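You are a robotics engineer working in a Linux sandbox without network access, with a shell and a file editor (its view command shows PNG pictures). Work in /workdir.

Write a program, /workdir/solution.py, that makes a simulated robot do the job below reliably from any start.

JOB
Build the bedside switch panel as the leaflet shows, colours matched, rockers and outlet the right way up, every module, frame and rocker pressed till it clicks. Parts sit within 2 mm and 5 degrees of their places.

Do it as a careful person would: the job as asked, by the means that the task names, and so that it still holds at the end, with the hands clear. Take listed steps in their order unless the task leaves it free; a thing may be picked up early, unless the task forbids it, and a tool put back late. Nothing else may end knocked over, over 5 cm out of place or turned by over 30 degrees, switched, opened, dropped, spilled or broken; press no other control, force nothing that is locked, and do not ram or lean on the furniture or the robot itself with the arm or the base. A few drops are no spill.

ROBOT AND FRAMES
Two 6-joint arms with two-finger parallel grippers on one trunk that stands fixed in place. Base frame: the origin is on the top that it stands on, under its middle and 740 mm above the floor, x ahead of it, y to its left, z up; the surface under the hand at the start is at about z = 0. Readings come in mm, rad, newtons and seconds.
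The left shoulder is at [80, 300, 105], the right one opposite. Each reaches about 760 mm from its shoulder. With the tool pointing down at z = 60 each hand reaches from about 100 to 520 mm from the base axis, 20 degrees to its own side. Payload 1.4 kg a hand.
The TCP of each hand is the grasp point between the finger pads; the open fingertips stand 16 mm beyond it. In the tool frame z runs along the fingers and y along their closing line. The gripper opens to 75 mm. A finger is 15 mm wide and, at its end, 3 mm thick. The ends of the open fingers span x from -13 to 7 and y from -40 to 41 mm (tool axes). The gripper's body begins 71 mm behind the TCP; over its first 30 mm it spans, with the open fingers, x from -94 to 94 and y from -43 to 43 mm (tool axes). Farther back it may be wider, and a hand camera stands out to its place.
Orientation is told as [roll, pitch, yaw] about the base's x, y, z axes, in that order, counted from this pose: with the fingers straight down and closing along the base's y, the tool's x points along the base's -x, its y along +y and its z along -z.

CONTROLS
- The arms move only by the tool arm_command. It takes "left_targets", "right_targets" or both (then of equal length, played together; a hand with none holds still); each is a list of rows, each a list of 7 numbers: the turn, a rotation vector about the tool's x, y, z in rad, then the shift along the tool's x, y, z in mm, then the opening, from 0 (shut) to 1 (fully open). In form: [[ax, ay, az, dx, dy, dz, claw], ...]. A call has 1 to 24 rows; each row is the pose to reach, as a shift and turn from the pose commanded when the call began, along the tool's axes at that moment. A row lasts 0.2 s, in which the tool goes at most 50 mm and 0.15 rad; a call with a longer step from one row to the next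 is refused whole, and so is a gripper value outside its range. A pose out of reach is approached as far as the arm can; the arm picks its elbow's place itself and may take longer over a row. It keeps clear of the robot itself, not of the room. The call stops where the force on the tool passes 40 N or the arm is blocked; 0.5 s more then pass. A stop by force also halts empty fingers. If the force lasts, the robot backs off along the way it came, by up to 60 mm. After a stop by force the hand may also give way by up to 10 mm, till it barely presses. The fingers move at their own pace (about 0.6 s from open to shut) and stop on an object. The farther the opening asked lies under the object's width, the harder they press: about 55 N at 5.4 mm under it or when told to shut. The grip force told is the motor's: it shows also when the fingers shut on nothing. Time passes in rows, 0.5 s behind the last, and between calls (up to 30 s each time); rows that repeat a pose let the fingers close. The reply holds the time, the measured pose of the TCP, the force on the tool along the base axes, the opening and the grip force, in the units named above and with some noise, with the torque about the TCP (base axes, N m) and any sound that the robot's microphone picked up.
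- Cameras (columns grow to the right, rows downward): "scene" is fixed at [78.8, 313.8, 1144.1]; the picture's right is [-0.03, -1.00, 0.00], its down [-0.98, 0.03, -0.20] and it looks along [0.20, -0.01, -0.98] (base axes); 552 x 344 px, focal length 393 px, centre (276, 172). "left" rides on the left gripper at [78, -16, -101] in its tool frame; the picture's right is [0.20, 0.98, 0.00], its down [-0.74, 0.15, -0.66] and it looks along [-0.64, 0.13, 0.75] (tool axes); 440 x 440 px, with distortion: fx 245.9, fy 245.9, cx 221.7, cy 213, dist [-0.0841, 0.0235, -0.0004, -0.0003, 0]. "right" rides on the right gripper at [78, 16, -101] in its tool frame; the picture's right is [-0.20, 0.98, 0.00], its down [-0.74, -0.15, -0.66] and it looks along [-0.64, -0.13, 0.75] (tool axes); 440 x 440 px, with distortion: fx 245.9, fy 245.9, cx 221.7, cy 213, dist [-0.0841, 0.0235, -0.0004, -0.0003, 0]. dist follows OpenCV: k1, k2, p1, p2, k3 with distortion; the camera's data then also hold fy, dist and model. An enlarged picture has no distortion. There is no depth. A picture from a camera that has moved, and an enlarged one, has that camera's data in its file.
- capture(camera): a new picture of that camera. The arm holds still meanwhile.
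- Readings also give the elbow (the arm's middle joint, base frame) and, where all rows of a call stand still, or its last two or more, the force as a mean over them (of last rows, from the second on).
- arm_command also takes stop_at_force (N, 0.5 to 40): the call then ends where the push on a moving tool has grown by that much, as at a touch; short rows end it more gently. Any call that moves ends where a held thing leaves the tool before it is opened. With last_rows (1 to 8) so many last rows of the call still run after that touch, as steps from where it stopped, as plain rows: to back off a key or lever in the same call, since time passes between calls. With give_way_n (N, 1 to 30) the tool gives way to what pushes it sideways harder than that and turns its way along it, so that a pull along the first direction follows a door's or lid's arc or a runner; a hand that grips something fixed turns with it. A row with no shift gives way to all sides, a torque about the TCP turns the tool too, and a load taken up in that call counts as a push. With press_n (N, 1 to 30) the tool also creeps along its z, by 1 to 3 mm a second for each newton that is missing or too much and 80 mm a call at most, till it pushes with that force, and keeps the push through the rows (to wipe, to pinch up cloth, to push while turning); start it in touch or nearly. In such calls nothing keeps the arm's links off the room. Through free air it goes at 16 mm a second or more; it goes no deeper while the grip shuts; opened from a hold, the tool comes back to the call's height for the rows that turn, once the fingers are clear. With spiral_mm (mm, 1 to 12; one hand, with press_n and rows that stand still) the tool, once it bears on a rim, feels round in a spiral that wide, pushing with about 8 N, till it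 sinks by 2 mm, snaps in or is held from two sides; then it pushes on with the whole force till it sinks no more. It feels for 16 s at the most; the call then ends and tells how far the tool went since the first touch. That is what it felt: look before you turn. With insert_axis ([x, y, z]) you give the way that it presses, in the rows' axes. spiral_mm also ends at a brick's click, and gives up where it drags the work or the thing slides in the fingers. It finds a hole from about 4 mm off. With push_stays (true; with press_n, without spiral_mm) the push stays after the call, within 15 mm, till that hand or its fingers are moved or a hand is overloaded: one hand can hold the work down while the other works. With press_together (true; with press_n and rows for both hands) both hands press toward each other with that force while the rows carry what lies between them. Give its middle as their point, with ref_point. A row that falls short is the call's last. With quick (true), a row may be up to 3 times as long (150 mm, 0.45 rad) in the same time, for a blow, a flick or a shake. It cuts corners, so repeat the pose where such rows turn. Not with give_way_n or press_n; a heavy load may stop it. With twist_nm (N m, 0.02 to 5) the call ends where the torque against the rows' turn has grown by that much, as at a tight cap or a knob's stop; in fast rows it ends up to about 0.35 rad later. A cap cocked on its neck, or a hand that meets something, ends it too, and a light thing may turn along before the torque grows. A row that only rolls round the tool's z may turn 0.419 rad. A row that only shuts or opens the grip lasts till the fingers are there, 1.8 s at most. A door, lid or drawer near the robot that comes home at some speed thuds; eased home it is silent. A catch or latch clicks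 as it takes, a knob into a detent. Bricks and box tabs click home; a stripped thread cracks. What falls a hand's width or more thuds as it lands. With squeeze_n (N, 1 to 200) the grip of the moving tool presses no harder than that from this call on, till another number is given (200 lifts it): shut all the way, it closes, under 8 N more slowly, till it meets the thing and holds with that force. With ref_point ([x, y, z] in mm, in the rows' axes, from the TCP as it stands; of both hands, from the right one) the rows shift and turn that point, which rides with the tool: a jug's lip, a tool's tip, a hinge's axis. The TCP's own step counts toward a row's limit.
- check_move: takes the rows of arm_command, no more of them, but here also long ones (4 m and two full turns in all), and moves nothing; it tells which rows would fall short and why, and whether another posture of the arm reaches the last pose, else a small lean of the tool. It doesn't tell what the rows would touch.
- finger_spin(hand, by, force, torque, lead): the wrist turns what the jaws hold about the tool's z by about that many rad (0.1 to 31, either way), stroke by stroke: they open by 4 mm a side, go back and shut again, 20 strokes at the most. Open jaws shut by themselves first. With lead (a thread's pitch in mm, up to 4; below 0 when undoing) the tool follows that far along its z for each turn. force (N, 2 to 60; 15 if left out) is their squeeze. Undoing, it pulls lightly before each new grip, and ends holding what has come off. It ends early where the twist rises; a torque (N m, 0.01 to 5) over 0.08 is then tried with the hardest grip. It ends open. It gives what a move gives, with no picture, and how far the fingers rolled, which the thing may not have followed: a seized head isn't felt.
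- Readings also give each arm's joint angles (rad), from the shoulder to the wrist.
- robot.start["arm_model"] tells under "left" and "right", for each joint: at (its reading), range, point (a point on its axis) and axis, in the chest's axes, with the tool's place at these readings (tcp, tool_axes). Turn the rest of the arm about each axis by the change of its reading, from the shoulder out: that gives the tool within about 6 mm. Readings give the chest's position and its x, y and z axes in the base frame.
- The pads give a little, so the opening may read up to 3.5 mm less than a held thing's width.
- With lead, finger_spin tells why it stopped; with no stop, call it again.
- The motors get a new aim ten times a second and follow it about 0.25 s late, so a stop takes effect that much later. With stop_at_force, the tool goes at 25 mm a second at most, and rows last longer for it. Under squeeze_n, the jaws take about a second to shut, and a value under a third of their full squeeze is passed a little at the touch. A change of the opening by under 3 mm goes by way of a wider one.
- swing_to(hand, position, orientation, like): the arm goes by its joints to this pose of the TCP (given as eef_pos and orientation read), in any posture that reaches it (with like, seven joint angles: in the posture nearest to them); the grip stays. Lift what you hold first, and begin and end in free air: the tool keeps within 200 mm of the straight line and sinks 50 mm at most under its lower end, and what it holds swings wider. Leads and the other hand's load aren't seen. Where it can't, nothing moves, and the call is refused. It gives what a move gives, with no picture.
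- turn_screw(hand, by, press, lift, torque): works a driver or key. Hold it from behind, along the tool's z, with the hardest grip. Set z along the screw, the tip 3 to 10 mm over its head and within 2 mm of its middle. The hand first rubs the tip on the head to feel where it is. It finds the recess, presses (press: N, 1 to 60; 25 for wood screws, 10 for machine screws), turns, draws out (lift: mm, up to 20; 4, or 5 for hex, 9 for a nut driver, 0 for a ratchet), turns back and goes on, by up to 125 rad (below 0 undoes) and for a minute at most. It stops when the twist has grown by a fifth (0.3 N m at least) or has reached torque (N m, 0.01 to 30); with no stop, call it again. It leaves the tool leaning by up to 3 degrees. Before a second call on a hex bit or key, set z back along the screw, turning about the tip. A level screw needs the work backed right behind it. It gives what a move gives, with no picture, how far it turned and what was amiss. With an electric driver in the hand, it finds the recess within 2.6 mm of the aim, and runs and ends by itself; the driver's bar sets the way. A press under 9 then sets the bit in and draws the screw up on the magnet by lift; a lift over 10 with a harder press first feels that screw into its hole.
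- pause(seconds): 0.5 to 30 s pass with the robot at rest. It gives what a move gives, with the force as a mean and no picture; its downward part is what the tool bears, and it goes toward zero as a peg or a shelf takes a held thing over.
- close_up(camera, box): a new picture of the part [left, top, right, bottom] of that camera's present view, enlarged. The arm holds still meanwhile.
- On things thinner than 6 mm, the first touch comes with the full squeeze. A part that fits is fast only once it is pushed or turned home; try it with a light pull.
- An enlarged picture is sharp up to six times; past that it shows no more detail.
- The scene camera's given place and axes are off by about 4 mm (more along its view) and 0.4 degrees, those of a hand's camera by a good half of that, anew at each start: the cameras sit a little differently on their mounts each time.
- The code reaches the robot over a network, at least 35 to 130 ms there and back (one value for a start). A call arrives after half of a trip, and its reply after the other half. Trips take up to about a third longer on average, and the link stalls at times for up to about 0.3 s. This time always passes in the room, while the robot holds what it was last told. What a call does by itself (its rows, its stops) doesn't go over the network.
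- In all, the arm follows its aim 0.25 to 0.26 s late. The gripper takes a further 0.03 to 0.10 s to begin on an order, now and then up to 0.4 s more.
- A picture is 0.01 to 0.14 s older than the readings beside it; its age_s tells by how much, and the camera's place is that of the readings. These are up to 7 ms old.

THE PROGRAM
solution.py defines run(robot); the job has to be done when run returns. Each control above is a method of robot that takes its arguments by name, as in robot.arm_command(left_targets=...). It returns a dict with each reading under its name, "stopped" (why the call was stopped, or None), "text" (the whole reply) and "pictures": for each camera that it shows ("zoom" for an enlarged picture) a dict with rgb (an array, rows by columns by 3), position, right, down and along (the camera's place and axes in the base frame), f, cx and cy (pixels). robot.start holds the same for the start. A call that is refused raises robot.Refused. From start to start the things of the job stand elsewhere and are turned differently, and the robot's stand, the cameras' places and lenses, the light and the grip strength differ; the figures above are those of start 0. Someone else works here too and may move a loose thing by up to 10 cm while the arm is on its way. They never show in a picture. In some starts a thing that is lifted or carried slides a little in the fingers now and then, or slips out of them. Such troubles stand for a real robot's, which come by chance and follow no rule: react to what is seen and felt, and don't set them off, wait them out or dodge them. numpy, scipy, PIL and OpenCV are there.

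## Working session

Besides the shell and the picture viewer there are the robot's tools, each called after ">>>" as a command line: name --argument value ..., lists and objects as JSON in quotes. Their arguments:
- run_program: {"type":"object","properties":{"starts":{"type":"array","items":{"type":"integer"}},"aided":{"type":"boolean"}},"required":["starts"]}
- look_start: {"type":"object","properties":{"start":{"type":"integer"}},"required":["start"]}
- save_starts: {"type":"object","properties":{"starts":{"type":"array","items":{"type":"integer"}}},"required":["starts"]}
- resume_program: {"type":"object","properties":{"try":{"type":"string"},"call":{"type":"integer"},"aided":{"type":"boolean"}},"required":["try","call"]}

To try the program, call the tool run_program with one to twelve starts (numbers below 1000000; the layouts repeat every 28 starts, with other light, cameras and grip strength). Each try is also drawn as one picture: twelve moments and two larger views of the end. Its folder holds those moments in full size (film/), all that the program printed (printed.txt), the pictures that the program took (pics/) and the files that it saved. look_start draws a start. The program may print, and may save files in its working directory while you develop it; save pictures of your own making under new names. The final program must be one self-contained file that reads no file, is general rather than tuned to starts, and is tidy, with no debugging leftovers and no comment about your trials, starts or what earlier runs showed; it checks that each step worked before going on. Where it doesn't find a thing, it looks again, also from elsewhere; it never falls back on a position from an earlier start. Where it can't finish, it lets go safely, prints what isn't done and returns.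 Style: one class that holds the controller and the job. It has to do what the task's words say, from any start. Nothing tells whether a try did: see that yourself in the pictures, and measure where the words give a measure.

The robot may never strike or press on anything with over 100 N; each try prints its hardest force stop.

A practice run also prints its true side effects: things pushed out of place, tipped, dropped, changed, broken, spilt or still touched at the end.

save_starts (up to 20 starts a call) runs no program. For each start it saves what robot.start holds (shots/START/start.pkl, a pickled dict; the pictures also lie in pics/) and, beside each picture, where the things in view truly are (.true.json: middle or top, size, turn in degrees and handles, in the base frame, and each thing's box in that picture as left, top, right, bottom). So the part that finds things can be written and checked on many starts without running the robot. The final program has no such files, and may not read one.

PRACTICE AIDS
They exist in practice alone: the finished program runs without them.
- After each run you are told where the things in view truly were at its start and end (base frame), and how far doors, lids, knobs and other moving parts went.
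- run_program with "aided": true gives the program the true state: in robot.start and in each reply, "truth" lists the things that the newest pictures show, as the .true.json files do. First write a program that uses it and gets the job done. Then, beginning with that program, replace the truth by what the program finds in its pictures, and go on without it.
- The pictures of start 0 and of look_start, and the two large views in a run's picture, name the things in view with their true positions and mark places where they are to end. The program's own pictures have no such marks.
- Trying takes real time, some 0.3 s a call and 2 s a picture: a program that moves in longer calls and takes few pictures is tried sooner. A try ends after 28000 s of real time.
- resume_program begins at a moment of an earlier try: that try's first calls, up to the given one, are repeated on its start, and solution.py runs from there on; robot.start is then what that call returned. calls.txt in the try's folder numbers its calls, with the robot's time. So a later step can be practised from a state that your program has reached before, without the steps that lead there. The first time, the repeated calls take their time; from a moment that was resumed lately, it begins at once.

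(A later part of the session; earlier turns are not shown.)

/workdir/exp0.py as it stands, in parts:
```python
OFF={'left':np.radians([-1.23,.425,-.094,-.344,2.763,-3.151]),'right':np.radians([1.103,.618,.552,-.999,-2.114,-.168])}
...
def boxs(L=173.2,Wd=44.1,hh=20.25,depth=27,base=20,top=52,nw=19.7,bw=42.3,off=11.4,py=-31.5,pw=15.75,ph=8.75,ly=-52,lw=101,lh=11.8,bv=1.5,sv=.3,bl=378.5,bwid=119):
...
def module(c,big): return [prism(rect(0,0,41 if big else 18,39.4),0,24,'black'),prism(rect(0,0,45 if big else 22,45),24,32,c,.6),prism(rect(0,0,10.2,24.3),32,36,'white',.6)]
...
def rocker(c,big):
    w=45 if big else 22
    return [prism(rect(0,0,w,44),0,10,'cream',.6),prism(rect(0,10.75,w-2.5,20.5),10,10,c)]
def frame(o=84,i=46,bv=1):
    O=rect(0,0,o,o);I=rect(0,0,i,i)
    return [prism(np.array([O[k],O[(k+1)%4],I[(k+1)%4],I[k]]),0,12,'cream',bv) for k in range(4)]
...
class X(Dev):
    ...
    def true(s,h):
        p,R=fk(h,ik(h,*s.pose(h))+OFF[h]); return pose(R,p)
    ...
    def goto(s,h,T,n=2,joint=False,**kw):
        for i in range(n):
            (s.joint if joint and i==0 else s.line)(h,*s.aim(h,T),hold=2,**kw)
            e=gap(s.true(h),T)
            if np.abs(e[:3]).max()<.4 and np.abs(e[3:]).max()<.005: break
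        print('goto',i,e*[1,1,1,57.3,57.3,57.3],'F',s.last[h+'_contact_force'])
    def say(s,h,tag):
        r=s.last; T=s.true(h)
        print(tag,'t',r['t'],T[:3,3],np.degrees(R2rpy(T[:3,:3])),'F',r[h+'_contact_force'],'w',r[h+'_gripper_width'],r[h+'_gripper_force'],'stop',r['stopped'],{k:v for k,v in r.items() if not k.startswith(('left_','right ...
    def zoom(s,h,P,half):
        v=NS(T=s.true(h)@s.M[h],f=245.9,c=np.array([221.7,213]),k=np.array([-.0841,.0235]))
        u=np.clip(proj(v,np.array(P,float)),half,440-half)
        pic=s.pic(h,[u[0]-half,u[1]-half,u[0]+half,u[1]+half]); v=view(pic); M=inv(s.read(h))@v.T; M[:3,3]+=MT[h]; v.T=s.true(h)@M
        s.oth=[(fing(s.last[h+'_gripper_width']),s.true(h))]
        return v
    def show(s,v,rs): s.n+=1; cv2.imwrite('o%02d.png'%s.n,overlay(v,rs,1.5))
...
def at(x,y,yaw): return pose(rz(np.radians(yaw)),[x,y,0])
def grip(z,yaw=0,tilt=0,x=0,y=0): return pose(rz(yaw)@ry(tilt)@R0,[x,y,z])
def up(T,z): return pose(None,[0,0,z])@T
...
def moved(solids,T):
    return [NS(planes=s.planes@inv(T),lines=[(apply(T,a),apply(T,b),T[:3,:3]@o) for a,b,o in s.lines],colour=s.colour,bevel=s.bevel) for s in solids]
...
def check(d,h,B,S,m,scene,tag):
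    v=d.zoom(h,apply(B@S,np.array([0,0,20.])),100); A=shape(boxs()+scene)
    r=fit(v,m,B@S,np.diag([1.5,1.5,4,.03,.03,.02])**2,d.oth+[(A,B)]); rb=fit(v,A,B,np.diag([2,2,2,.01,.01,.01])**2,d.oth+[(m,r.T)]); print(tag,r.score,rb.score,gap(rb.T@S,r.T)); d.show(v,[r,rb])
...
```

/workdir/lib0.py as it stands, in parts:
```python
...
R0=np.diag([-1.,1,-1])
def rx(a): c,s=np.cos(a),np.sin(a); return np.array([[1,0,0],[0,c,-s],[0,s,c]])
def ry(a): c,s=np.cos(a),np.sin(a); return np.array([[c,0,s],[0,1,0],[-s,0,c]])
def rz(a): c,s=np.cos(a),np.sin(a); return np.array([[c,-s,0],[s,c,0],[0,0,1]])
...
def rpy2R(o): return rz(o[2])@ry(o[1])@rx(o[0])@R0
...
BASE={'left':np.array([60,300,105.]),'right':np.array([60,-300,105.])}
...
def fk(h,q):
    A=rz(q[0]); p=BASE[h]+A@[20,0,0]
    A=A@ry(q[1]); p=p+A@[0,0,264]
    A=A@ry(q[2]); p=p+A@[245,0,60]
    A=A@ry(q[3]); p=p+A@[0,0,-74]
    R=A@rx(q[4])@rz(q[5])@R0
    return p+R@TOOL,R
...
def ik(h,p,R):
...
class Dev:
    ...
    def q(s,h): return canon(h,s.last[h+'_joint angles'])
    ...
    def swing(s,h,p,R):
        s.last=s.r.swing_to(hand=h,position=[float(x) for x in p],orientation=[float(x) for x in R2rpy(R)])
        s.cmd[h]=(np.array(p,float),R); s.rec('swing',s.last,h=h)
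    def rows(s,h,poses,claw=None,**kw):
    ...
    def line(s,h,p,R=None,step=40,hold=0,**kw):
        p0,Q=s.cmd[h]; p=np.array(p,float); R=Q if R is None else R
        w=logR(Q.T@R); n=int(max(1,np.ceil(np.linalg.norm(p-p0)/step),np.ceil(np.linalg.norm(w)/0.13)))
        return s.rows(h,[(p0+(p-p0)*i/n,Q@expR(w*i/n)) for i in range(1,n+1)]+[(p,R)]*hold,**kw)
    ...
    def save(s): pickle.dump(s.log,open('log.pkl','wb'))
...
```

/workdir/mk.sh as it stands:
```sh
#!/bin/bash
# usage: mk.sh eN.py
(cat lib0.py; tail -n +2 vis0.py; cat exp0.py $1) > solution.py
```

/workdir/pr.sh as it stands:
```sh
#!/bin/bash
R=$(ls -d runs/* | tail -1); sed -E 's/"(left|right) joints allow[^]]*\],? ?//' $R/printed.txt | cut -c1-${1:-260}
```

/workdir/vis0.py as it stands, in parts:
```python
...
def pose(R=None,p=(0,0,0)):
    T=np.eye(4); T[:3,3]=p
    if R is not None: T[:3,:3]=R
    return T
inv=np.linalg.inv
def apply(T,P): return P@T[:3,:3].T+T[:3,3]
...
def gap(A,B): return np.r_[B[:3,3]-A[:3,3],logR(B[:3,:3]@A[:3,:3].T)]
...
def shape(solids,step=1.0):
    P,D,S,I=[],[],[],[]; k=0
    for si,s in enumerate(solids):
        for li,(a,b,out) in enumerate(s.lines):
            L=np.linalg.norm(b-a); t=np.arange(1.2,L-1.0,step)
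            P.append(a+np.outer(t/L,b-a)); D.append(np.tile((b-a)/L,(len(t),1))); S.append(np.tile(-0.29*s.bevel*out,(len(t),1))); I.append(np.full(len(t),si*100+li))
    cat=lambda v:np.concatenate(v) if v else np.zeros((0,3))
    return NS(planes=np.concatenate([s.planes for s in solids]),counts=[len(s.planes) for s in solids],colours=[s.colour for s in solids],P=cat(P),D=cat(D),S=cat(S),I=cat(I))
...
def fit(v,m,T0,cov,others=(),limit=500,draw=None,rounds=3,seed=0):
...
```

View /workdir/v/a.png

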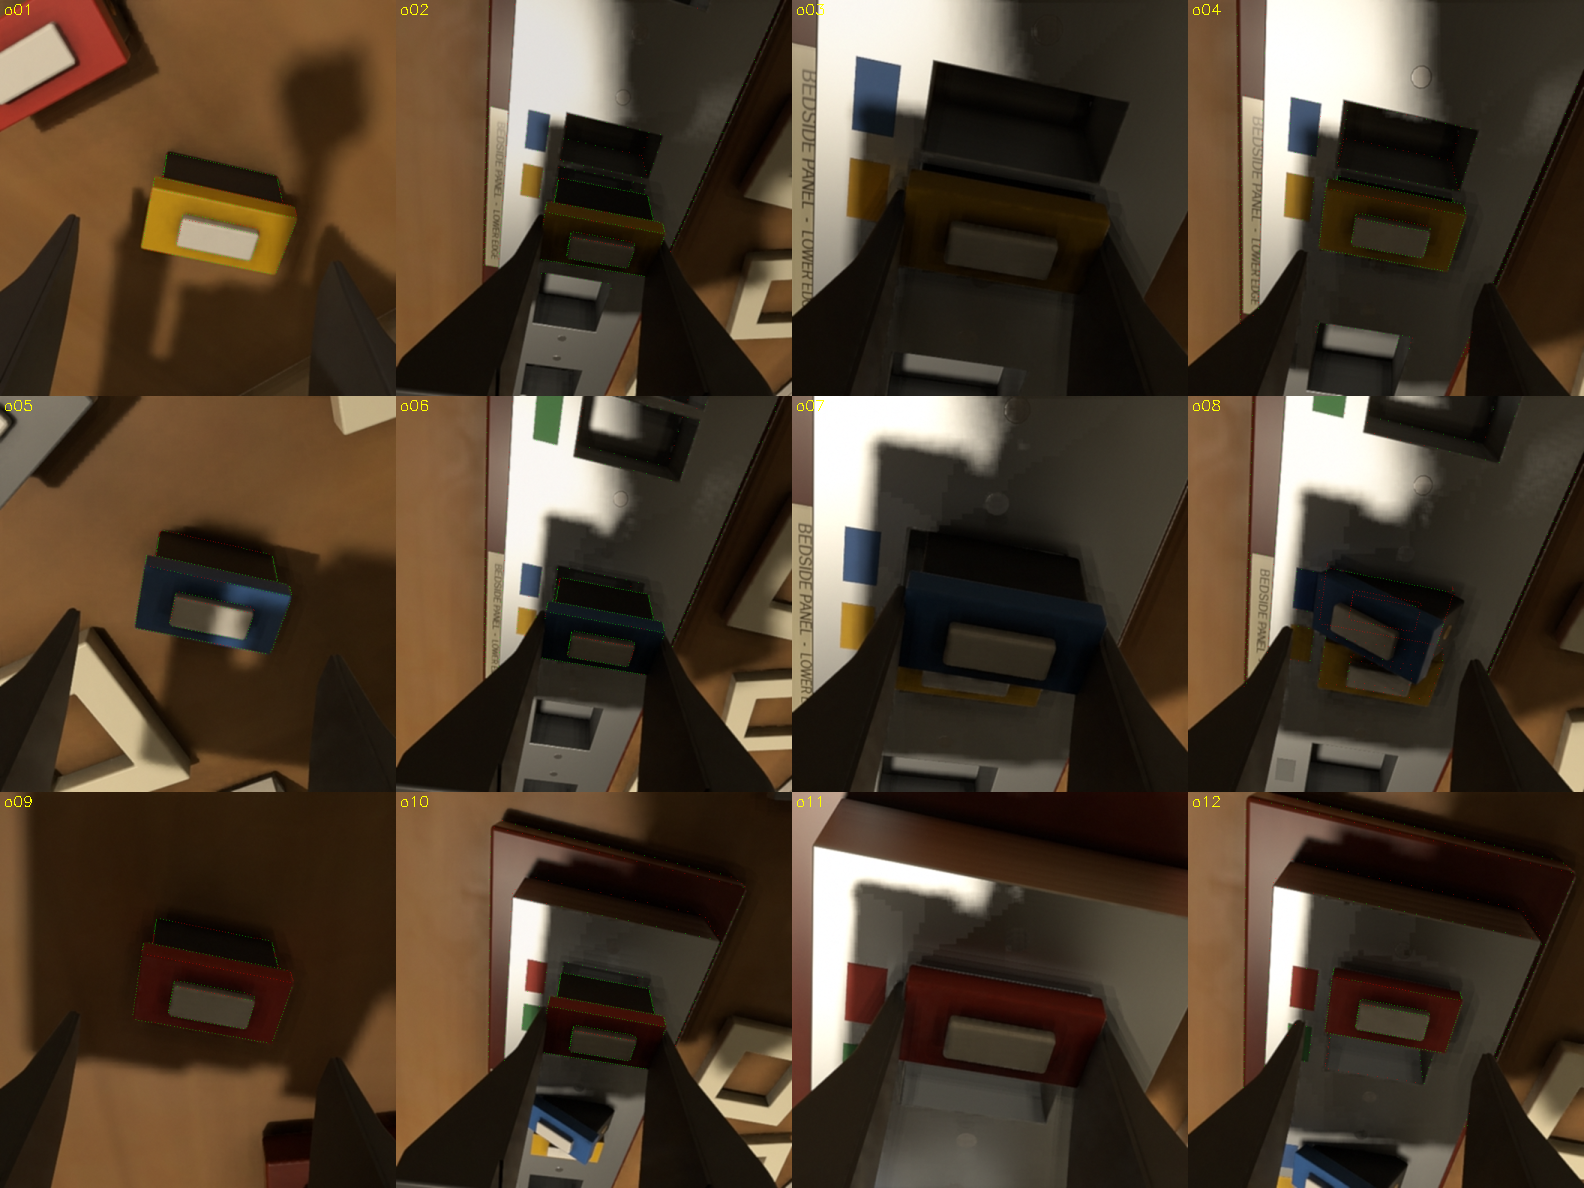

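```bash
cd /workdir && export OMP_NUM_THREADS=1 && cat a3.py | head -30; cat > b1.py <<'E'
from lib0 import *
import sys
L=pickle.load(open(sys.argv[1]+'/log.pkl','rb')); h='left'; prev=None
for l in L[:46]:
    if l['kind']=='pic' or l['h']!=h: continue
    r=l['r']; q=ik(h,np.array(r[h+'_eef_pos']),rpy2R(r[h+'_orientation'])); c=ik(h,*l['cmd'][h])
    if prev is not None: print('dc',((c-prev[1])*1000).round(0),'dq',((q-prev[0])*1000).round(0),'lag',((c-q)*1000).round(1),r[h+'_contact_force'],l.get('kw',''))
    prev=(q,c)
E
python3 b1.py runs/009_start27 | cut -c1-200
```

```text
from vis0 import *
from scipy.optimize import least_squares
par,obs=pickle.load(open('boxfit.pkl','rb'))
def axes(h,q):
    A=rz(q[0]); o=[BASE[h]]; ax=[np.array([0,0,1.])]
    p=BASE[h]+A@[20,0,0]; o.append(p); ax.append(A[:,1])
    A=A@ry(q[1]); p=p+A@[0,0,264]; o.append(p); ax.append(A[:,1])
    A=A@ry(q[2]); p=p+A@[245,0,60]; o.append(p); ax.append(A[:,1])
    A=A@ry(q[3]); p=p+A@[0,0,-74]; o.append(p); ax.append(A[:,0])
    A=A@rx(q[4]); o.append(p); ax.append(A[:,2])
    return np.array(o),np.array(ax),A
def torque(h,q):
    o,ax,A=axes(h,q)
    ms=[(1.2,(o[1]+o[2])/2,2),(1.0,(o[2]+o[3])/2,3),(0.45,(o[3]+o[4])/2,4),(0.4,o[4],5),(0.8,o[4]-A[:,2]*70,6)]
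    return np.array([sum(np.cross(c-o[i],[0,0,-9.81e-3*m])@ax[i] for m,c,k in ms if k>i) for i in range(6)])
D=[]
for l,T in obs[:44]:
    h=l['cam']; v=view(l['pic']); Tt=pose(rpy2R(l['r'][h+'_orientation']),l['r'][h+'_eef_pos'])
    q=ik(h,Tt[:3,3],Tt[:3,:3]); qc=ik(h,*l['cmd'][h])
    D.append(NS(h=h,q=q,qc=qc,tau=torque(h,q),mount=inv(Tt)@v.T,cam=inv(T)@v.T))
for i,d in enumerate(D): d.dir=np.sign(d.q-D[i-1].q)
for mode in ('off','off+comp','off+back','off+comp+back','off+comp+back+gsign'):
  print(mode)
  for h in ('left','right'):
    Dh=[d for d in D if d.h==h]
    def res(x,show=False):
        B=pose(rz(np.radians(-88)+x[24]),[306+x[25],-7+x[26],x[27]]); out=[]
        for d in Dh:
            q=d.q+x[:6]+('comp' in mode)*x[6:12]*d.tau+('back' in mode)*x[12:18]*d.dir+('gsign' in mode)*x[29:35]*np.tanh(d.tau/0.1)
            p,R=fk(h,q); Tt=pose(R,p); C=d.cam.copy(); C[:3,3]*=1+x[28]
dc [ 326. -622.  708.  -85.  -46.  361.] dq [ 331. -624.  709.  -82.  -44.  354.] lag [-1.  -3.6  3.7 -2.9 -0.   4. ] [0.6, 0.4, 0.6] {}
dc [  -8.   20.  150. -172.   -2.   11.] dq [ -12.   17.  144. -168.   -0.   19.] lag [ 3.1 -1.5  9.3 -7.2 -2.1 -4.2] [0.3, 0.3, 0.8] {}
dc [ 4.  2.  6. -4. -2. -8.] dq [  5.  -1.  11.  -8.  -6. -10.] lag [ 2.2  1.7  3.9 -3.2  1.5 -2.4] [0.9, -1.0, 1.0] {}
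dc [  12.   46.   87. -143.   26.  -27.] dq [  14.   43.   87. -143.   22.  -32.] lag [-0.4  4.6  4.  -2.8  5.8  3.2] [0.5, 1.3, 0.2] {}
dc [-3.  2.  1.  1.  4.  5.] dq [-6.  6.  1. -1. 11. 12.] lag [ 3.   0.8  3.6 -0.6 -0.7 -3.2] [-0.8, 0.7, -0.1] {}
dc [ 3. -4. -0.  2. -7. -6.] dq [ 5.  1. -1.  2. -8. -5.] lag [ 1.3 -3.9  4.3 -0.2  0.7 -4.6] [0.6, -0.6, -1.4] {}
dc [0. 0. 0. 0. 0. 0.] dq [-1. -1.  0. -1.  1. -1.] lag [ 1.9 -2.4  3.9  0.6  0.1 -3.2] [1.4, 0.6, -0.5] {}
dc [  -1.  -61. -319.  378.    1.   -0.] dq [   0.  -56. -318.  379.    0.    1.] lag [ 0.5 -7.7  2.3  0.2  0.7 -3.9] [-0.2, -1.4, -1.3] {}
dc [-1227.   775.  -845.    78.   -25.  -904.] dq [-1228.   762.  -834.    70.   -24.  -903.] lag [ 1.6  5.1 -9.5  7.5 -0.6 -4.8] [-2.0, 2.9, -1.2] {}
dc [  2.   6.  68. -67.   3.  -2.] dq [  2.   8.  59. -61.   0.  -6.] lag [ 1.4  3.2 -0.9  1.4  2.4 -0.4] [0.2, -0.5, 0.4] {}
dc [-0. -1.  8. -6.  3.  4.] dq [-1.  1.  0.  0.  2.  6.] lag [ 1.8  0.7  6.6 -4.6  2.9 -1.6] [0.2, -0.6, -0.6] {}
dc [  6.   5.  18. -27. -16. -19.] dq [  4.   4.  24. -31. -11. -18.] lag [ 3.1  1.8  0.8  0.1 -2.  -3.1] [0.1, -0.6, -0.4] {}
dc [ 1.  1. -6.  5. -5. -1.] dq [-1.  0. -1.  1.  1.  1.] lag [ 5.5  2.4 -4.   3.5 -7.5 -5.5] [-0.6, 0.0, -0.6] {}
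dc [ 2.  1. -5.  3. -5. -2.] dq [  6.   0.  -5.   3. -10.  -6.] lag [ 1.8  2.5 -4.   4.3 -3.3 -1.6] [-1.2, 0.9, -0.2] {}
dc [-4.  0.  0.  1.  4.  4.] dq [-1.  0. -1.  0. -1.  1.] lag [-0.4  2.5 -3.   5.   1.4  0.9] [-0.2, 0.1, -0.7] {}
dc [  0.  -0.  24. -24.   0.   0.] dq [  0.   1.  19. -14.  -1.  -1.] lag [-0.9  1.1  1.4 -4.4  2.   1.5] [0.4, -1.4, 0.6] {}
dc [  0.   1.  23. -23.   0.   0.] dq [ -1.  -0.  24. -23.  -1.   1.] lag [ 0.2  2.2  0.7 -4.4  3.4  0.4] [0.7, -0.6, -0.3] {}
dc [  0.   1.  22. -23.   0.   0.] dq [ -1.  -6.  16. -16.   1.   1.] lag [  0.8   9.1   6.8 -11.9   2.2  -0.4] [-0.3, -0.8, 3.1] {}
dc [  0.   2.  21. -23.   0.   0.] dq [  1.  -4.  20. -19.  -1.  -1.] lag [  0.2  15.1   7.8 -15.8   3.1   0.2] [-0.5, -0.7, 4.1] {}
dc [  0.   2.  20. -23.   0.   0.] dq [  0.   2.   9. -12.  -0.  -0.] lag [ -0.   15.1  18.9 -27.    3.1   0.5] [0.6, -0.9, 4.8] {}
dc [  0.   3.  20. -22.   0.   0.] dq [ -1. -12.  22. -20.   1.   1.] lag [  0.7  29.9  16.1 -28.9   2.5  -0.5] [0.6, -1.0, 7.0] {}
dc [0. 0. 0. 0. 0. 0.] dq [-6. 10.  4. -8. 12.  8.] lag [  7.   20.   12.  -21.2  -9.2  -9. ] [-0.8, -0.8, 10.1] {'press_n': 20, 'spiral_mm': 4}
dc [0. 0. 0. 0. 0. 0.] dq [-0.  3.  1. -7. -1.  2.] lag [  7.4  16.7  11.2 -13.8  -8.5 -11.4] [-0.4, -1.1, 10.4] {}
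dc [   0.   -9. -126.  135.    0.    0.] dq [  3.   4. -82.  78.  -6. -13.] lag [  4.3   4.4 -32.8  42.8  -2.8   1.8] [-3.8, 2.9, -0.5] {}
dc [  0.   3. -64.  61.   0.   0.] dq [ -2.  11. -61.  57.  -0.  -0.] lag [  6.   -4.2 -35.9  47.2  -2.7   2.2] [-0.2, 0.7, -0.1] {}
dc [ -6.   4.  36. -47.   3.  -2.] dq [ 0.  2. -5.  3. -0. -0.] lag [-0.1 -1.9  4.6 -2.6  0.   0.1] [-0.8, -0.9, -0.1] 
dc [ 762.   74. -162.   93.   16.   43.] dq [ 762.   66. -144.   80.   16.   41.] lag [ -0.4   6.4 -13.2  10.2   0.5   1.9] [0.4, -0.5, 0.4] {}
dc [  -1.    1.  153. -150.    0.    2.] dq [  -1.    6.  139. -139.    1.    2.] lag [-0.4  1.6  1.  -1.1  0.1  2.4] [0.8, 0.6, 0.3] {}
dc [  0.  -4.  12. -11.  -0.   0.] dq [ 0.  1. 12. -7.  0. -0.] lag [-0.5 -3.   1.7 -4.8 -0.3  3. ] [0.8, 0.2, 0.2] {}
dc [  -3.   15.   99. -122.   11.  -14.] dq [  -2.   15.   88. -116.    7.  -12.] lag [ -1.5  -3.3  12.6 -10.8   4.1   0.5] [0.4, -0.3, 0.4] {}
dc [-1. -0. 10. -6.  4. -2.] dq [ -1.   2.  17. -11.   5.  -0.] lag [-1.6 -5.1  6.3 -5.7  3.9 -1.8] [1.1, -0.2, 0.6] {}
dc [-0. -2. -6.  5. -0. -2.] dq [ 0. -0. -5.  6.  0. -0.] lag [-1.8 -6.9  5.6 -6.3  3.6 -4.1] [-1.2, -0.5, -0.2] {}
dc [0. 0. 0. 0. 0. 0.] dq [-1. -3.  2. -4.  4. -3.] lag [-1.  -3.9  3.7 -2.6 -0.4 -1. ] [-0.5, 0.6, -0.4] {}
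dc [   1.    8. -372.  366.   -4.    1.] dq [  -0.   -3. -362.  360.   -1.    1.] lag [-0.2  7.3 -6.7  3.6 -3.7 -1.4] [-2.1, -0.5, -1.1] {}
dc [-723. -181.  319. -131.  -11.  -46.] dq [-721. -168.  313. -127.  -16.  -45.] lag [-2.2 -6.4 -1.4 -0.3  1.9 -2.6] [0.3, -1.0, 0.2] {}
dc [ -3. -17.  84. -80.   5.   0.] dq [ -2. -16.  83. -78.   4.  -4.] lag [-3.2 -7.3 -0.2 -2.   3.1  2. ] [0.6, -1.6, 0.0] {}
dc [ 16.   7.  11.  -7. -25. -29.] dq [  9.  -5.  21. -14. -17. -19.] lag [  3.3   4.4 -10.3   4.6  -4.2  -7.8] [-2.9, 3.4, -1.4] {}
dc [  6.  12. -11.   7.  -7. -10.] dq [  4.  11. -12.   7.  -4. -13.] lag [ 5.6  5.8 -8.8  4.1 -7.7 -4.3] [-0.4, 0.2, -1.2] {}
```

```bash
cd /workdir && export OMP_NUM_THREADS=1 && cat > b2.py <<'E'
from lib0 import *
def axes(h,q):
    A=rz(q[0]); o=[BASE[h]]; ax=[np.array([0,0,1.])]
    p=BASE[h]+A@[20,0,0]; o.append(p); ax.append(A[:,1])
    A=A@ry(q[1]); p=p+A@[0,0,264]; o.append(p); ax.append(A[:,1])
    A=A@ry(q[2]); p=p+A@[245,0,60]; o.append(p); ax.append(A[:,1])
    A=A@ry(q[3]); p=p+A@[0,0,-74]; o.append(p); ax.append(A[:,0])
    A=A@rx(q[4]); o.append(p); ax.append(A[:,2])
    return np.array(o),np.array(ax),A
if __name__=='__main__':
  X=[];Y=[]
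  for run in ('005','006','007','009'):
    good=True
    for l in pickle.load(open(f'runs/{run}_start27/log.pkl','rb')):
        if l['kind']=='pic': continue
        if l['kind']=='swing': good=True
        if l.get('kw') or 'out of reach' in l['r']['text']: good=False
        if not good: continue
        h=l['h']; r=l['r']; p=np.array(r[h+'_eef_pos']); q=ik(h,p,rpy2R(r[h+'_orientation'])); c=ik(h,*l['cmd'][h])
        if c is None: continue
        o,ax,_=axes(h,q); tau=np.cross(ax,p-o)@r[h+'_contact_force']/1000+ax@r[h+'_wrist_torque']
        if np.abs(c-q).max()<.05: X.append(c-q); Y.append(tau)
  X=np.array(X);Y=np.array(Y); print(len(X))
  for j in range(6):
    a=np.polyfit(X[:,j],Y[:,j],1); print(j,a,np.std(Y[:,j]-np.polyval(a,X[:,j])),X[:,j].mean()*1e3,X[:,j].std()*1e3)
E
python3 b2.py
```

```text
187
0 [-10.941  -0.009] 0.17660337241467158 -0.1402818676015765 2.352385045484841
1 [-16.395  -0.019] 0.3166257136856839 0.1381628307395899 5.184698101765542
2 [-46.637  -0.062] 0.39090094985820556 -0.3411100606959718 4.906192539105455
3 [ 8.269 -0.019] 0.30428395312612716 0.06862067608756635 4.885644201166392
4 [ 2.161 -0.003] 0.08855314732969294 0.9298254568105183 2.9190606054448383
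5 [-1.027  0.002] 0.04394197431254421 -0.937697979556577 3.829887447414455
```

```bash
cd /workdir && cat > e6.py <<'E'
def run(robot):
  d=X(robot); h='left'; rng=np.random.default_rng(0)
  try:
    d.swing('right',[250,-420,150],rz(-.5)@R0)
    d.swing(h,[380,300,125],R0)
    B=at(306,-7,-88); T=B@grip(95,x=-86)
    d.goto(h,T,joint=True,claw=0); q0=ik(h,*d.cmd[h])
    def lag(): return (ik(h,*d.cmd[h])-ik(h,*d.pose(h)))*1000
    def cart(): return d.pose(h)[0]-d.cmd[h][0]
    for mode in ('plain','hold','dither','dither2','dither3'):
        E=[];C=[]
        for i in range(10):
            q=q0+rng.normal(0,.015,6); sg=np.array([1,1,1,-1,1,1])
            if mode=='plain': Q=[q]*3
            if mode=='hold': Q=[q]*14
            if mode=='dither': Q=[q]+[q+sg*a*(-1)**k/1000 for k,a in enumerate(np.linspace(16,1,20))]+[q]*2
            if mode=='dither2': Q=[q]+[q+sg*a*(-1)**k/1000 for k,a in enumerate(np.linspace(12,2,10)) for _ in range(2)]+[q]*2
            if mode=='dither3': Q=[q]+[q+sg*a*(-1)**k/1000 for k,a in enumerate(np.linspace(24,4,10))]+[q]*2
            d.rows(h,[fk(h,x) for x in Q]); E.append(lag()); C.append(cart())
        print(mode,np.mean(E,0).round(1),np.std(E,0).round(1),np.mean(C,0).round(2),np.std(C,0).round(2))
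    for v in (1,2,4):
        C=[]
        for i in range(8):
            d.line(h,T[:3,3]+[0,0,10]+rng.normal(0,3,3),hold=0); d.line(h,T[:3,3]+[0,0,10],hold=2); d.line(h,T[:3,3],step=v,hold=2); C.append(cart())
        print('descend',v,np.mean(C,0).round(2),np.std(C,0).round(2))
    d.goto(h,B@grip(72,x=-86))
    for i in range(14):
        d.line(h,d.cmd[h][0]-[0,0,2 if i<6 else 4],hold=3); print(d.true(h)[:3,3],d.last[h+'_contact_force'],d.last[h+'_wrist_torque'],lag().round(1))
    p,R=d.cmd[h]
    for e in np.r_[np.eye(3)[:2],-np.eye(3)[:2]]:
        for a in (5,10):
            d.line(h,p+a*e,hold=3); print(a*e,d.true(h)[:3,3],d.last[h+'_contact_force'],d.last[h+'_wrist_torque'],lag().round(1))
    d.line(h,p+[0,0,70])
  finally: d.save()
E
./mk.sh e6.py; python3 -c "import solution"
```

```text
(no output)
```

>>> run_program --starts '[27]'

```text
start 27: the program ran to its end; ended at 322 s after 151 calls; force stops 0; side effects: none; picture: runs/010_start27/film.png
truly, at the start (base frame, mm): switch box middle [306.0, -7.0, 26.0], turned -88.0 degrees; red switch module middle [222.0, 266.0, 18.0], turned -107.0 degrees; do-not-disturb rocker middle [341.0, -352.0, 5.0], turned 96.0 degrees; green switch module middle [518.0, 337.0, 18.0], turned -68.0 degrees; make-up-room rocker middle [182.0, -310.0, 5.0], turned -98.0 degrees; blue switch module middle [446.0, 266.0, 18.0], turned 137.0 degrees; bed lamp rocker middle [174.0, -236.0, 5.0], turned 120.0 degrees; yellow switch module middle [220.0, 335.0, 18.0], turned -145.0 degrees; desk lamp rocker middle [312.0, -250.0, 5.0], turned -127.0 degrees; grey switch module middle [365.0, 244.0, 18.0], turned 101.0 degrees; master rocker middle [434.0, -263.0, 5.0], turned 11.0 degrees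; outlet module middle [400.0, 344.0, 18.0], turned 169.0 degrees; cover frame middle [483.0, 170.0, 6.0], turned 176.0 degrees; cover frame middle [437.0, 68.0, 6.0], turned -90.0 degrees; cover frame middle [479.0, -44.0, 6.0], turned -162.0 degrees; cover frame middle [437.0, -162.0, 6.0], turned -90.0 degrees
truly, at the end (base frame, mm): switch box middle [306.0, -7.0, 26.0], turned -88.0 degrees; do-not-disturb rocker middle [341.0, -352.0, 5.0], turned 96.0 degrees; green switch module middle [518.0, 337.0, 18.0], turned -68.0 degrees; make-up-room rocker middle [182.0, -310.0, 5.0], turned -98.0 degrees; blue switch module middle [446.0, 266.0, 18.0], turned 137.0 degrees; bed lamp rocker middle [174.0, -236.0, 5.0], turned 120.0 degrees; desk lamp rocker middle [312.0, -250.0, 5.0], turned -127.0 degrees; grey switch module middle [365.0, 244.0, 18.0], turned 101.0 degrees; master rocker middle [434.0, -263.0, 5.0], turned 11.0 degrees; outlet module middle [400.0, 344.0, 18.0], turned 169.0 degrees; cover frame middle [483.0, 170.0, 6.0], turned 176.0 degrees; cover frame middle [437.0, 68.0, 6.0], turned -90.0 degrees; cover frame middle [479.0, -44.0, 6.0], turned -162.0 degrees; cover frame middle [437.0, -162.0, 6.0], turned -90.0 degrees; shampoo bottle middle [252.0, -495.0, 65.0], turned -90.0 degrees; conditioner bottle middle [332.0, -495.0, 65.0], turned -90.0 degrees
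[0.31 0.27 0.61]
descend 2 [0.4  0.45 0.08] [0.42 0.43 0.79]
descend 4 [ 0.84  0.98 -0.25] [0.3  0.43 0.89]
goto 1 [ 0.327  0.12   0.338  0.054 -0.088  0.011] F [0.3, 0.1, 0.4]
[303.452  78.115  71.273] [-0.3, -0.3, 0.7] [-0.03, 0.04, -0.03] [-4.4  1.7 -0.7  0.2  4.7  6.9]
[303.642  78.021  69.975] [0.6, -0.3, 0.3] [0.04, 0.03, 0.01] [-4.8  3.4  0.1 -0.1  5.1  7.2]
[303.628  77.622  67.881] [0.1, -0.6, 0.7] [0.01, 0.02, 0.0] [-3.7  2.8  0.5  0.7  4.3  6.1]
[303.529  77.828  67.182] [0.2, -0.9, 1.9] [-0.01, 0.05, -0.02] [-3.9  4.5  3.4 -3.9  4.3  6.3]
[303.628  77.93   67.096] [1.1, -0.2, 3.2] [0.04, 0.05, 0.0] [-4.1  8.5  6.  -7.7  4.   6.4]
[303.727  77.929  66.995] [0.9, -1.7, 4.8] [0.05, 0.03, -0.01] [ -4.3   9.6  12.1 -14.9   4.    6.6]
[303.629  77.819  66.819] [1.4, -2.2, 8.3] [0.09, 0.06, -0.01] [ -2.6  12.2  23.7 -29.4   1.1   4.9]
[303.923  78.135  66.431] [1.9, -2.4, 8.6] [0.1, 0.05, -0.01] [ -4.3  20.6  27.7 -35.9   1.8   4.4]
[303.824  78.226  66.204] [0.6, -1.3, 11.0] [0.07, 0.05, -0.02] [ -2.1  32.4  27.4 -38.7  -3.    1.9]
[303.72   78.015  65.943] [-0.4, -0.6, 12.2] [0.09, 0.04, -0.01] [ -0.3  40.8  31.5 -45.8  -5.1   2. ]
[303.621  78.114  65.776] [-0.7, -0.6, 12.9] [0.1, 0.02, -0.03] [  0.6  48.9  36.4 -54.7  -7.1   1. ]
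[303.719  78.114  65.575] [-0.4, -1.1, 16.1] [0.12, 0.04, -0.01] [  0.4  52.7  46.8 -68.9  -7.1   1.2]
[303.421  78.102  65.545] [-1.1, -2.0, 17.8] [0.11, 0.05, 0.0] [  3.4  63.6  48.2 -74.7 -12.4  -2.1]
[303.32   77.997  65.363] [-1.3, -1.6, 20.4] [0.17, 0.07, -0.01] [  4.6  69.2  56.3 -87.1 -14.1  -3.3]
[5. 0. 0.] [303.72   78.199  65.241] [-4.6, -1.8, 20.1] [0.13, -0.03, 0.02] [ 12.8  78.1  42.6 -85.4 -12.8 -11.4]
[10.  0.  0.] [304.514  78.22   65.105] [-5.0, -0.7, 19.7] [0.14, -0.02, 0.01] [ 16.4  76.3  43.1 -97.6  -2.9 -14.6]
[0. 5. 0.] [303.511  78.75   65.431] [-2.1, -1.5, 20.9] [0.14, 0.04, -0.01] [  7.9  73.1  54.9 -73.2  -3.8  -5.2]
[ 0. 10.  0.] [303.607  79.266  65.565] [-3.8, -3.0, 20.7] [0.2, 0.01, 0.01] [ 15.9  74.4  56.  -61.5  -1.7 -10.9]
[-5. -0. -0.] [302.518  77.869  65.14 ] [-1.8, -0.5, 19.5] [0.09, 0.0, -0.04] [  2.1  75.6  47.9 -66.5 -26.3   0.7]
[-10.  -0.  -0.] [302.021  77.626  65.262] [-0.5, -1.4, 19.3] [0.17, 0.04, -0.01] [ -1.4  69.1  56.9 -63.9 -37.4   7.2]
[-0. -5. -0.] [302.836  77.603  64.946] [-3.3, 0.8, 19.6] [0.01, -0.08, -0.01] [  6.9  78.1  38.4 -82.9 -35.1  -1.3]
[ -0. -10.  -0.] [302.545  77.191  65.19 ] [-2.6, 2.5, 17.8] [-0.12, -0.04, -0.03] [ -1.3  77.1  38.1 -96.9 -35.1   5.1]
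```

```bash
cd /workdir; ./pr.sh | head -12; export OMP_NUM_THREADS=1; cat > b3.py <<'E'
from b2 import *
X=[];Y=[];W=[]
for l in pickle.load(open(f'runs/010_start27/log.pkl','rb'))[-22:-1]:
    h=l['h']; r=l['r']; p=np.array(r[h+'_eef_pos']); q=ik(h,p,rpy2R(r[h+'_orientation'])); c=ik(h,*l['cmd'][h])
    o,ax,_=axes(h,q); tau=np.cross(ax,p-o)@r[h+'_contact_force']/1000+ax@r[h+'_wrist_torque']
    X.append(c-q); Y.append(tau); print((X[-1]*1000).round(0),tau.round(2))
X=np.array(X);Y=np.array(Y)
for j in range(6):
    a=np.polyfit(X[:,j],Y[:,j],1); print(j,a,np.std(Y[:,j]-np.polyval(a,X[:,j])))
E
python3 b3.py; python3 - <<'E'
import pickle
d=pickle.load(open('/workdir/shots/27/start.pkl','rb')); print({k:v for k,v in d.items() if k not in('pictures','text','truth')})
E
```

```text
goto 1 [-0.661  0.25  -0.013  0.078  0.195  0.232] F [-0.1, 0.5, 0.1]
plain [-0.2 -1.1  0.6 -1.1 -1.   0.9] [1.8 3.2 3.3 3.3 2.6 2.5] [ 0.12  0.24 -0.18] [1.09 0.63 1.27]
hold [ 0.6  0.  -2.6  0.8  0.4 -1.1] [1.6 4.1 2.4 3.9 3.  3.1] [-0.55  0.16 -0.59] [0.93 0.49 1.14]
dither [-0.2  0.1 -0.7 -1.1 -0.3  0.3] [0.7 1.7 2.4 2.7 1.6 1.6] [-0.2   0.41 -0.08] [0.25 0.28 0.29]
dither2 [-0.8 -0.7 -1.  -0.3  0.5  1.3] [1.  1.1 2.1 2.5 2.1 2.1] [-0.05  0.37 -0.45] [0.26 0.3  0.54]
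dither3 [-0.9  0.6 -2.2  0.7  1.   2.4] [1.1 1.8 2.5 2.2 1.4 1.7] [-0.1   0.4  -0.33] [0.25 0.28 0.72]
descend 1 [-0.17  0.19  1.05] [0.31 0.27 0.61]
descend 2 [0.4  0.45 0.08] [0.42 0.43 0.79]
descend 4 [ 0.84  0.98 -0.25] [0.3  0.43 0.89]
goto 1 [ 0.327  0.12   0.338  0.054 -0.088  0.011] F [0.3, 0.1, 0.4]
[303.452  78.115  71.273] [-0.3, -0.3, 0.7] [-0.03, 0.04, -0.03] [-4.4  1.7 -0.7  0.2  4.7  6.9]
[303.642  78.021  69.975] [0.6, -0.3, 0.3] [0.04, 0.03, 0.01] [-4.8  3.4  0.1 -0.1  5.1  7.2]
[-5.  3.  0. -0.  5.  7.] [ 0.07 -0.06 -0.19 -0.09  0.05 -0.01]
[-4.  3.  1.  1.  4.  6.] [-0.12 -0.21 -0.27 -0.08 -0.05  0.  ]
[-4.  5.  3. -4.  4.  6.] [-0.19 -0.58 -0.61 -0.1  -0.09 -0.02]
[-4.  8.  6. -8.  4.  6.] [ 0.2  -0.95 -0.89 -0.05  0.16 -0.04]
[ -4.  10.  12. -15.   4.   7.] [-0.22 -1.48 -1.51 -0.23  0.01 -0.03]
[ -3.  12.  24. -29.   1.   5.] [-0.23 -2.52 -2.41 -0.24  0.09 -0.04]
[ -4.  21.  28. -36.   2.   4.] [-0.16 -2.63 -2.63 -0.36  0.15 -0.07]
[ -2.  32.  27. -39.  -3.   2.] [-0.2  -3.32 -2.71  0.08  0.15 -0.03]
[ -0.  41.  31. -46.  -5.   2.] [-0.24 -3.64 -2.64  0.4   0.16  0.02]
[  1.  49.  36. -55.  -7.   1.] [-0.33 -3.85 -2.75  0.45  0.16  0.01]
[  0.  53.  47. -69.  -7.   1.] [-0.36 -4.82 -3.59  0.42  0.21  0.02]
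[  3.  64.  48. -75. -12.  -2.] [-0.72 -5.34 -4.04  0.4   0.05  0.06]
[  5.  69.  56. -87. -14.  -3.] [-0.68 -6.06 -4.44  0.62  0.16  0.06]
[ 13.  78.  43. -85. -13. -11.] [-1.43 -5.98 -3.84  1.05 -0.23  0.23]
[ 16.  76.  43. -98.  -3. -15.] [-1.26 -5.82 -3.37  1.38 -0.18  0.25]
[  8.  73.  55. -73.  -4.  -5.] [-0.83 -6.22 -4.5   0.66  0.06  0.09]
[ 16.  74.  56. -62.  -2. -11.] [-1.54 -6.13 -4.47  0.63 -0.27  0.18]
[  2.  76.  48. -67. -26.   1.] [-0.56 -5.83 -4.1   0.68  0.23  0.02]
[ -1.  69.  57. -64. -37.   7.] [-0.45 -5.74 -4.44  0.36  0.34 -0.01]
[  7.  78.  38. -83. -35.  -1.] [-0.55 -5.9  -3.56  1.16  0.24  0.12]
[ -1.  77.  38. -97. -35.   5.] [-0.01 -5.39 -2.95  1.29  0.35  0.07]
0 [-67.586  -0.344] 0.14440170235380476
1 [-71.959  -0.6  ] 0.45185126011197846
2 [-73.357  -0.414] 0.20525169289281858
3 [-14.088  -0.329] 0.24005575589203318
4 [-7.1    0.023] 0.13518256436781087
5 [-12.532   0.049] 0.033921511810078915
{'stopped': None, 't': 0.0, 'left_eef_pos': [397.2, 297.4, 113.4], 'left_orientation': [-0.002, 0.023, 0.002], 'left_contact_force': [-0.7, 0.7, -0.3], 'left_wrist_torque': [-0.05, 0.03, -0.01], 'left_gripper_width': 74.8, 'left_gripper_force': 0.0, 'left_joint angles': [0.005, 0.449, 0.0, 1.323, 1.393, 1.569, 0.007], 'left_elbow': [197.0, 298.7, 343.2], 'right_eef_pos': [397.8, -297.3, 120.8], 'right_orientation': [0.003, 0.029, 0.0], 'right_contact_force': [0.3, -0.3, 0.9], 'right_wrist_torque': [-0.02, 0.0, -0.04], 'right_gripper_width': 75.1, 'right_gripper_force': 0.1, 'right_joint angles': [0.005, 0.461, 0.0, 1.279, 1.431, 1.567, 0.007], 'right_elbow': [198.5, -298.7, 340.9], 'chest position': [0.0, -0.2, 104.9], 'chest axes': [[1.0, 0.0, 0.0], [0.0, 1.0, 0.0], [0.0, 0.0, 1.0]], 'arm_model': {'left': {'at': [0.00576, 0.44838, 0.0, 1.32313, 1.3926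, 1.56905, 0.00768], 'range': [[-2.58309, 3.01942], [-1.53589, 2.05949], [0.0, 0.0], [0.03491, 3.05433], [-1.53589, 1.53589], [0.03491, 3.10669], [-2.05949, 2.05949]], 'point': [[60.0, 300.0, -40.9], [80.0, 299.9, 0.0], [80.0, 299.9, 0.0], [194.4, 299.2, 237.9], [446.5, 297.7, 247.9], [484.3, 297.5, 173.0], [444.0, 297.7, 138.6]], 'axis': [[0.0, 0.0, -1.0], [0.0058, 1.0, 0.0], [0.0, 0.0, 0.0], [0.0058, 1.0, 0.0], [0.0058, 1.0, 0.0], [0.9997, -0.0058, -0.0225], [0.0225, 0.0016, 0.9997]], 'slides': [False, False, False, False, False, False, False], 'tcp': [397.1, 297.4, 8.6], 'tool_axes': [[-0.9997, -0.0018, 0.0225], [-0.0019, 1.0, -0.0015], [-0.0225, -0.0016, -0.9997]]}, 'right': {'at': [0.00576, 0.46042, 0.0, 1.27933, 1.43152, 1.56783, 0.00611], 'range': [[-2.58309, 3.01942], [-1.53589, 2.05949], [0.0, 0.0], [0.03491, 3.05433], [-1.53589, 1.53589], [0.03491, 3.10669], [-2.05949, 2.05949]], 'point': [[60.0, -300.0, -40.9], [80.0, -299.9, 0.0], [80.0, -299.9, 0.0], [197.3, -299.2, 236.6], [448.9, -297.7, 254.5], [486.2, -297.5, 179.4], [445.6, -297.6, 145.3]], 'axis': [[0.0, 0.0, 1.0], [-0.0058, 1.0, 0.0], [0.0, 0.0, 0.0], [-0.0058, 1.0, 0.0], [-0.0058, 1.0, 0.0], [-0.9995, -0.0058, 0.0296], [-0.0296, 0.0028, -0.9996]], 'slides': [False, False, False, False, False, False, False], 'tcp': [397.8, -297.3, 15.6], 'tool_axes': [[-0.9996, 0.0003, 0.0296], [0.0004, 1.0, 0.0028], [-0.0296, 0.0028, -0.9996]]}}}
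```

```bash
cd /workdir
cat >> exp0.py <<'E'
KJ=np.array([80,80,80,10,10,10.])
def axes(h,q):
    A=rz(q[0]); o=[BASE[h]]; ax=[np.array([0,0,1.])]
    p=BASE[h]+A@[20,0,0]; o.append(p); ax.append(A[:,1])
    A=A@ry(q[1]); p=p+A@[0,0,264]; o.append(p); ax.append(A[:,1])
    A=A@ry(q[2]); p=p+A@[245,0,60]; o.append(p); ax.append(A[:,1])
    A=A@ry(q[3]); p=p+A@[0,0,-74]; o.append(p); ax.append(A[:,0])
    A=A@rx(q[4]); o.append(p); ax.append(A[:,2])
    return np.array(o),np.array(ax)
BIAS={h:np.zeros(6) for h in BASE}
def qof(h,T): return ik(h,T[:3,3],T[:3,:3])-OFF[h]
def play(d,h,Q,**kw):
    q=ik(h,*d.cmd[h]); P=[]
    for g in Q:
        n=int(np.ceil(max(np.abs(g-q).max()/.06,1e-6))); P+=[fk(h,q+(g-q)*(i+1)/n) for i in range(n)]; q=g
    d.rows(h,P,**kw)
def settle(d,h,T,n=2,**kw):
    q=qof(h,T); sg=np.array([1,1,-1,1,1,1])
    for i in range(n):
        c=q+BIAS[h]; play(d,h,[c]+[c+sg*a*(-1)**k/1000 for k,a in enumerate(np.linspace(16,1,20))]+[c]*2,**kw)
        lag=c-ik(h,*d.pose(h)); e=gap(T,d.true(h))
        print('settle',e*[1,1,1,57.3,57.3,57.3],(lag*1000).round(1))
        if np.abs(e[:2]).max()<.5 and abs(e[2])<.8: break
        BIAS[h]+=.6*(lag-BIAS[h])
def push(d,h,T,F,P,steps,hold=3,**kw):
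    q=qof(h,T); o,ax=axes(h,q); c=q+BIAS[h]+np.cross(ax,P-o)@np.array(F,float)/1000/KJ; c0=ik(h,*d.cmd[h])
    play(d,h,[c0+(c-c0)*(i+1)/steps for i in range(steps)]+[c]*hold,**kw)
    print('push',F,'left',gap(T,d.true(h))*[1,1,1,57.3,57.3,57.3],d.last[h+'_contact_force'],d.last.get('heard'))
    return d.last.get('heard')
def measure(d,h,B,A,m,held,S):
    v=d.zoom(h,apply(d.true(h)@held,np.array([0,0,0.])),130)
    r=fit(v,m,d.true(h)@held,np.diag([2,2,2,.02,.04,.02])**2,d.oth+[(A,B)])
    rb=fit(v,A,B,np.diag([3,3,2,.01,.01,.01])**2,d.oth+[(m,r.T)]); d.show(v,[r,rb])
    print('measure %.2f %.2f'%(r.score,rb.score),'in box frame',gap(S,inv(rb.T)@r.T)*[1,1,1,57.3,57.3,57.3])
    return rb.T,inv(d.true(h))@r.T
def job(d,h,B,scene,sol,P,G,S,entry,claw,relclaw,mid,pressw,top):
    m=shape(sol); A=shape(boxs()+scene)
    play(d,h,[qof(h,up(P@G,85))],claw=claw); settle(d,h,up(P@G,25),1)
    v=d.zoom(h,P[:3,3]+[0,0,mid],110); r=fit(v,m,P,np.diag([4,4,2,.01,.01,.04])**2,d.oth); d.show(v,[r]); print('part',r.score,gap(P,r.T)); P=r.T
    settle(d,h,up(P@G,14),1); push(d,h,P@G,[0,0,0],P[:3,3],7); d.line(h,d.cmd[h][0],hold=4,claw=0); d.say(h,'gripped'); held=inv(d.true(h))@P
    play(d,h,[qof(h,up(P@G,95)),qof(h,up(B@S@inv(held),entry+20))])
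    settle(d,h,up(B@S@inv(held),entry+7),1); B,held=measure(d,h,B,A,m,held,S)
    settle(d,h,up(B@S@inv(held),entry+4)); B,held=measure(d,h,B,A,m,held,S)
    T=B@S@inv(held); settle(d,h,up(T,entry+3)); C=(B@S)[:3,3]
    push(d,h,up(T,entry-4),[0,0,0],C,8); push(d,h,T,[0,0,-1],C,8); measure(d,h,B,A,m,held,S)
    for f in (5,10,15,20,25):
        if push(d,h,T,[0,0,-f],C,3): break
    push(d,h,T,[0,0,0],C,3); measure(d,h,B,A,m,held,S)
    d.line(h,d.cmd[h][0],hold=3,claw=relclaw); push(d,h,up(T,25),[0,0,0],C,4)
    check(d,h,B,S,m,scene,'seated')
    T=B@S@grip(top+15.5,yaw=0 if (inv(B)@T)[1,1]>0 else np.pi); settle(d,h,up(T,14),1,claw=pressw/75); push(d,h,T,[0,0,0],C,7)
    for f in (10,20,30): push(d,h,T,[0,0,-f],C,3)
    push(d,h,T,[0,0,0],C,3); push(d,h,up(T,25),[0,0,0],C,4); check(d,h,B,S,m,scene,'pressed')
    scene+=moved(sol,S)
E
cat > e7.py <<'E'
def run(robot):
  d=X(robot); h='left'
  try:
    d.swing('right',[250,-420,150],rz(-.5)@R0)
    d.swing(h,[380,300,125],R0)
    B=at(306,-7,-88); scene=[]
    for name,P,slot in (('blue',at(446,266,137-180),-54.4),('yellow',at(220,335,35),-31.6)):
        print('==',name); job(d,h,B,scene,module(name,0),P,grip(41.5),pose(None,[slot,0,28]),24,.9,.72,25,31,32)
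    print('== frame'); job(d,h,B,scene,frame(),at(437,68,-90),grip(21.5,y=32.5),pose(None,[-43,0,52]),12,.5,.33,6,63,12)
    play(d,h,[qof(h,grip(130,x=300,y=300))]); h='right'
    for name,P,slot in (('yellow',at(312,-250,-127),-31.6),('blue',at(174,-236,120),-54.4)):
        print('==',name); job(d,h,B,scene,rocker(name,0),P,grip(20.5,yaw=np.pi),pose(None,[slot,0,60]),4,.85,.7,5,24,10)
  finally: d.save()
E
./mk.sh e7.py; python3 -c "import solution"
```

```text
(no output)
```

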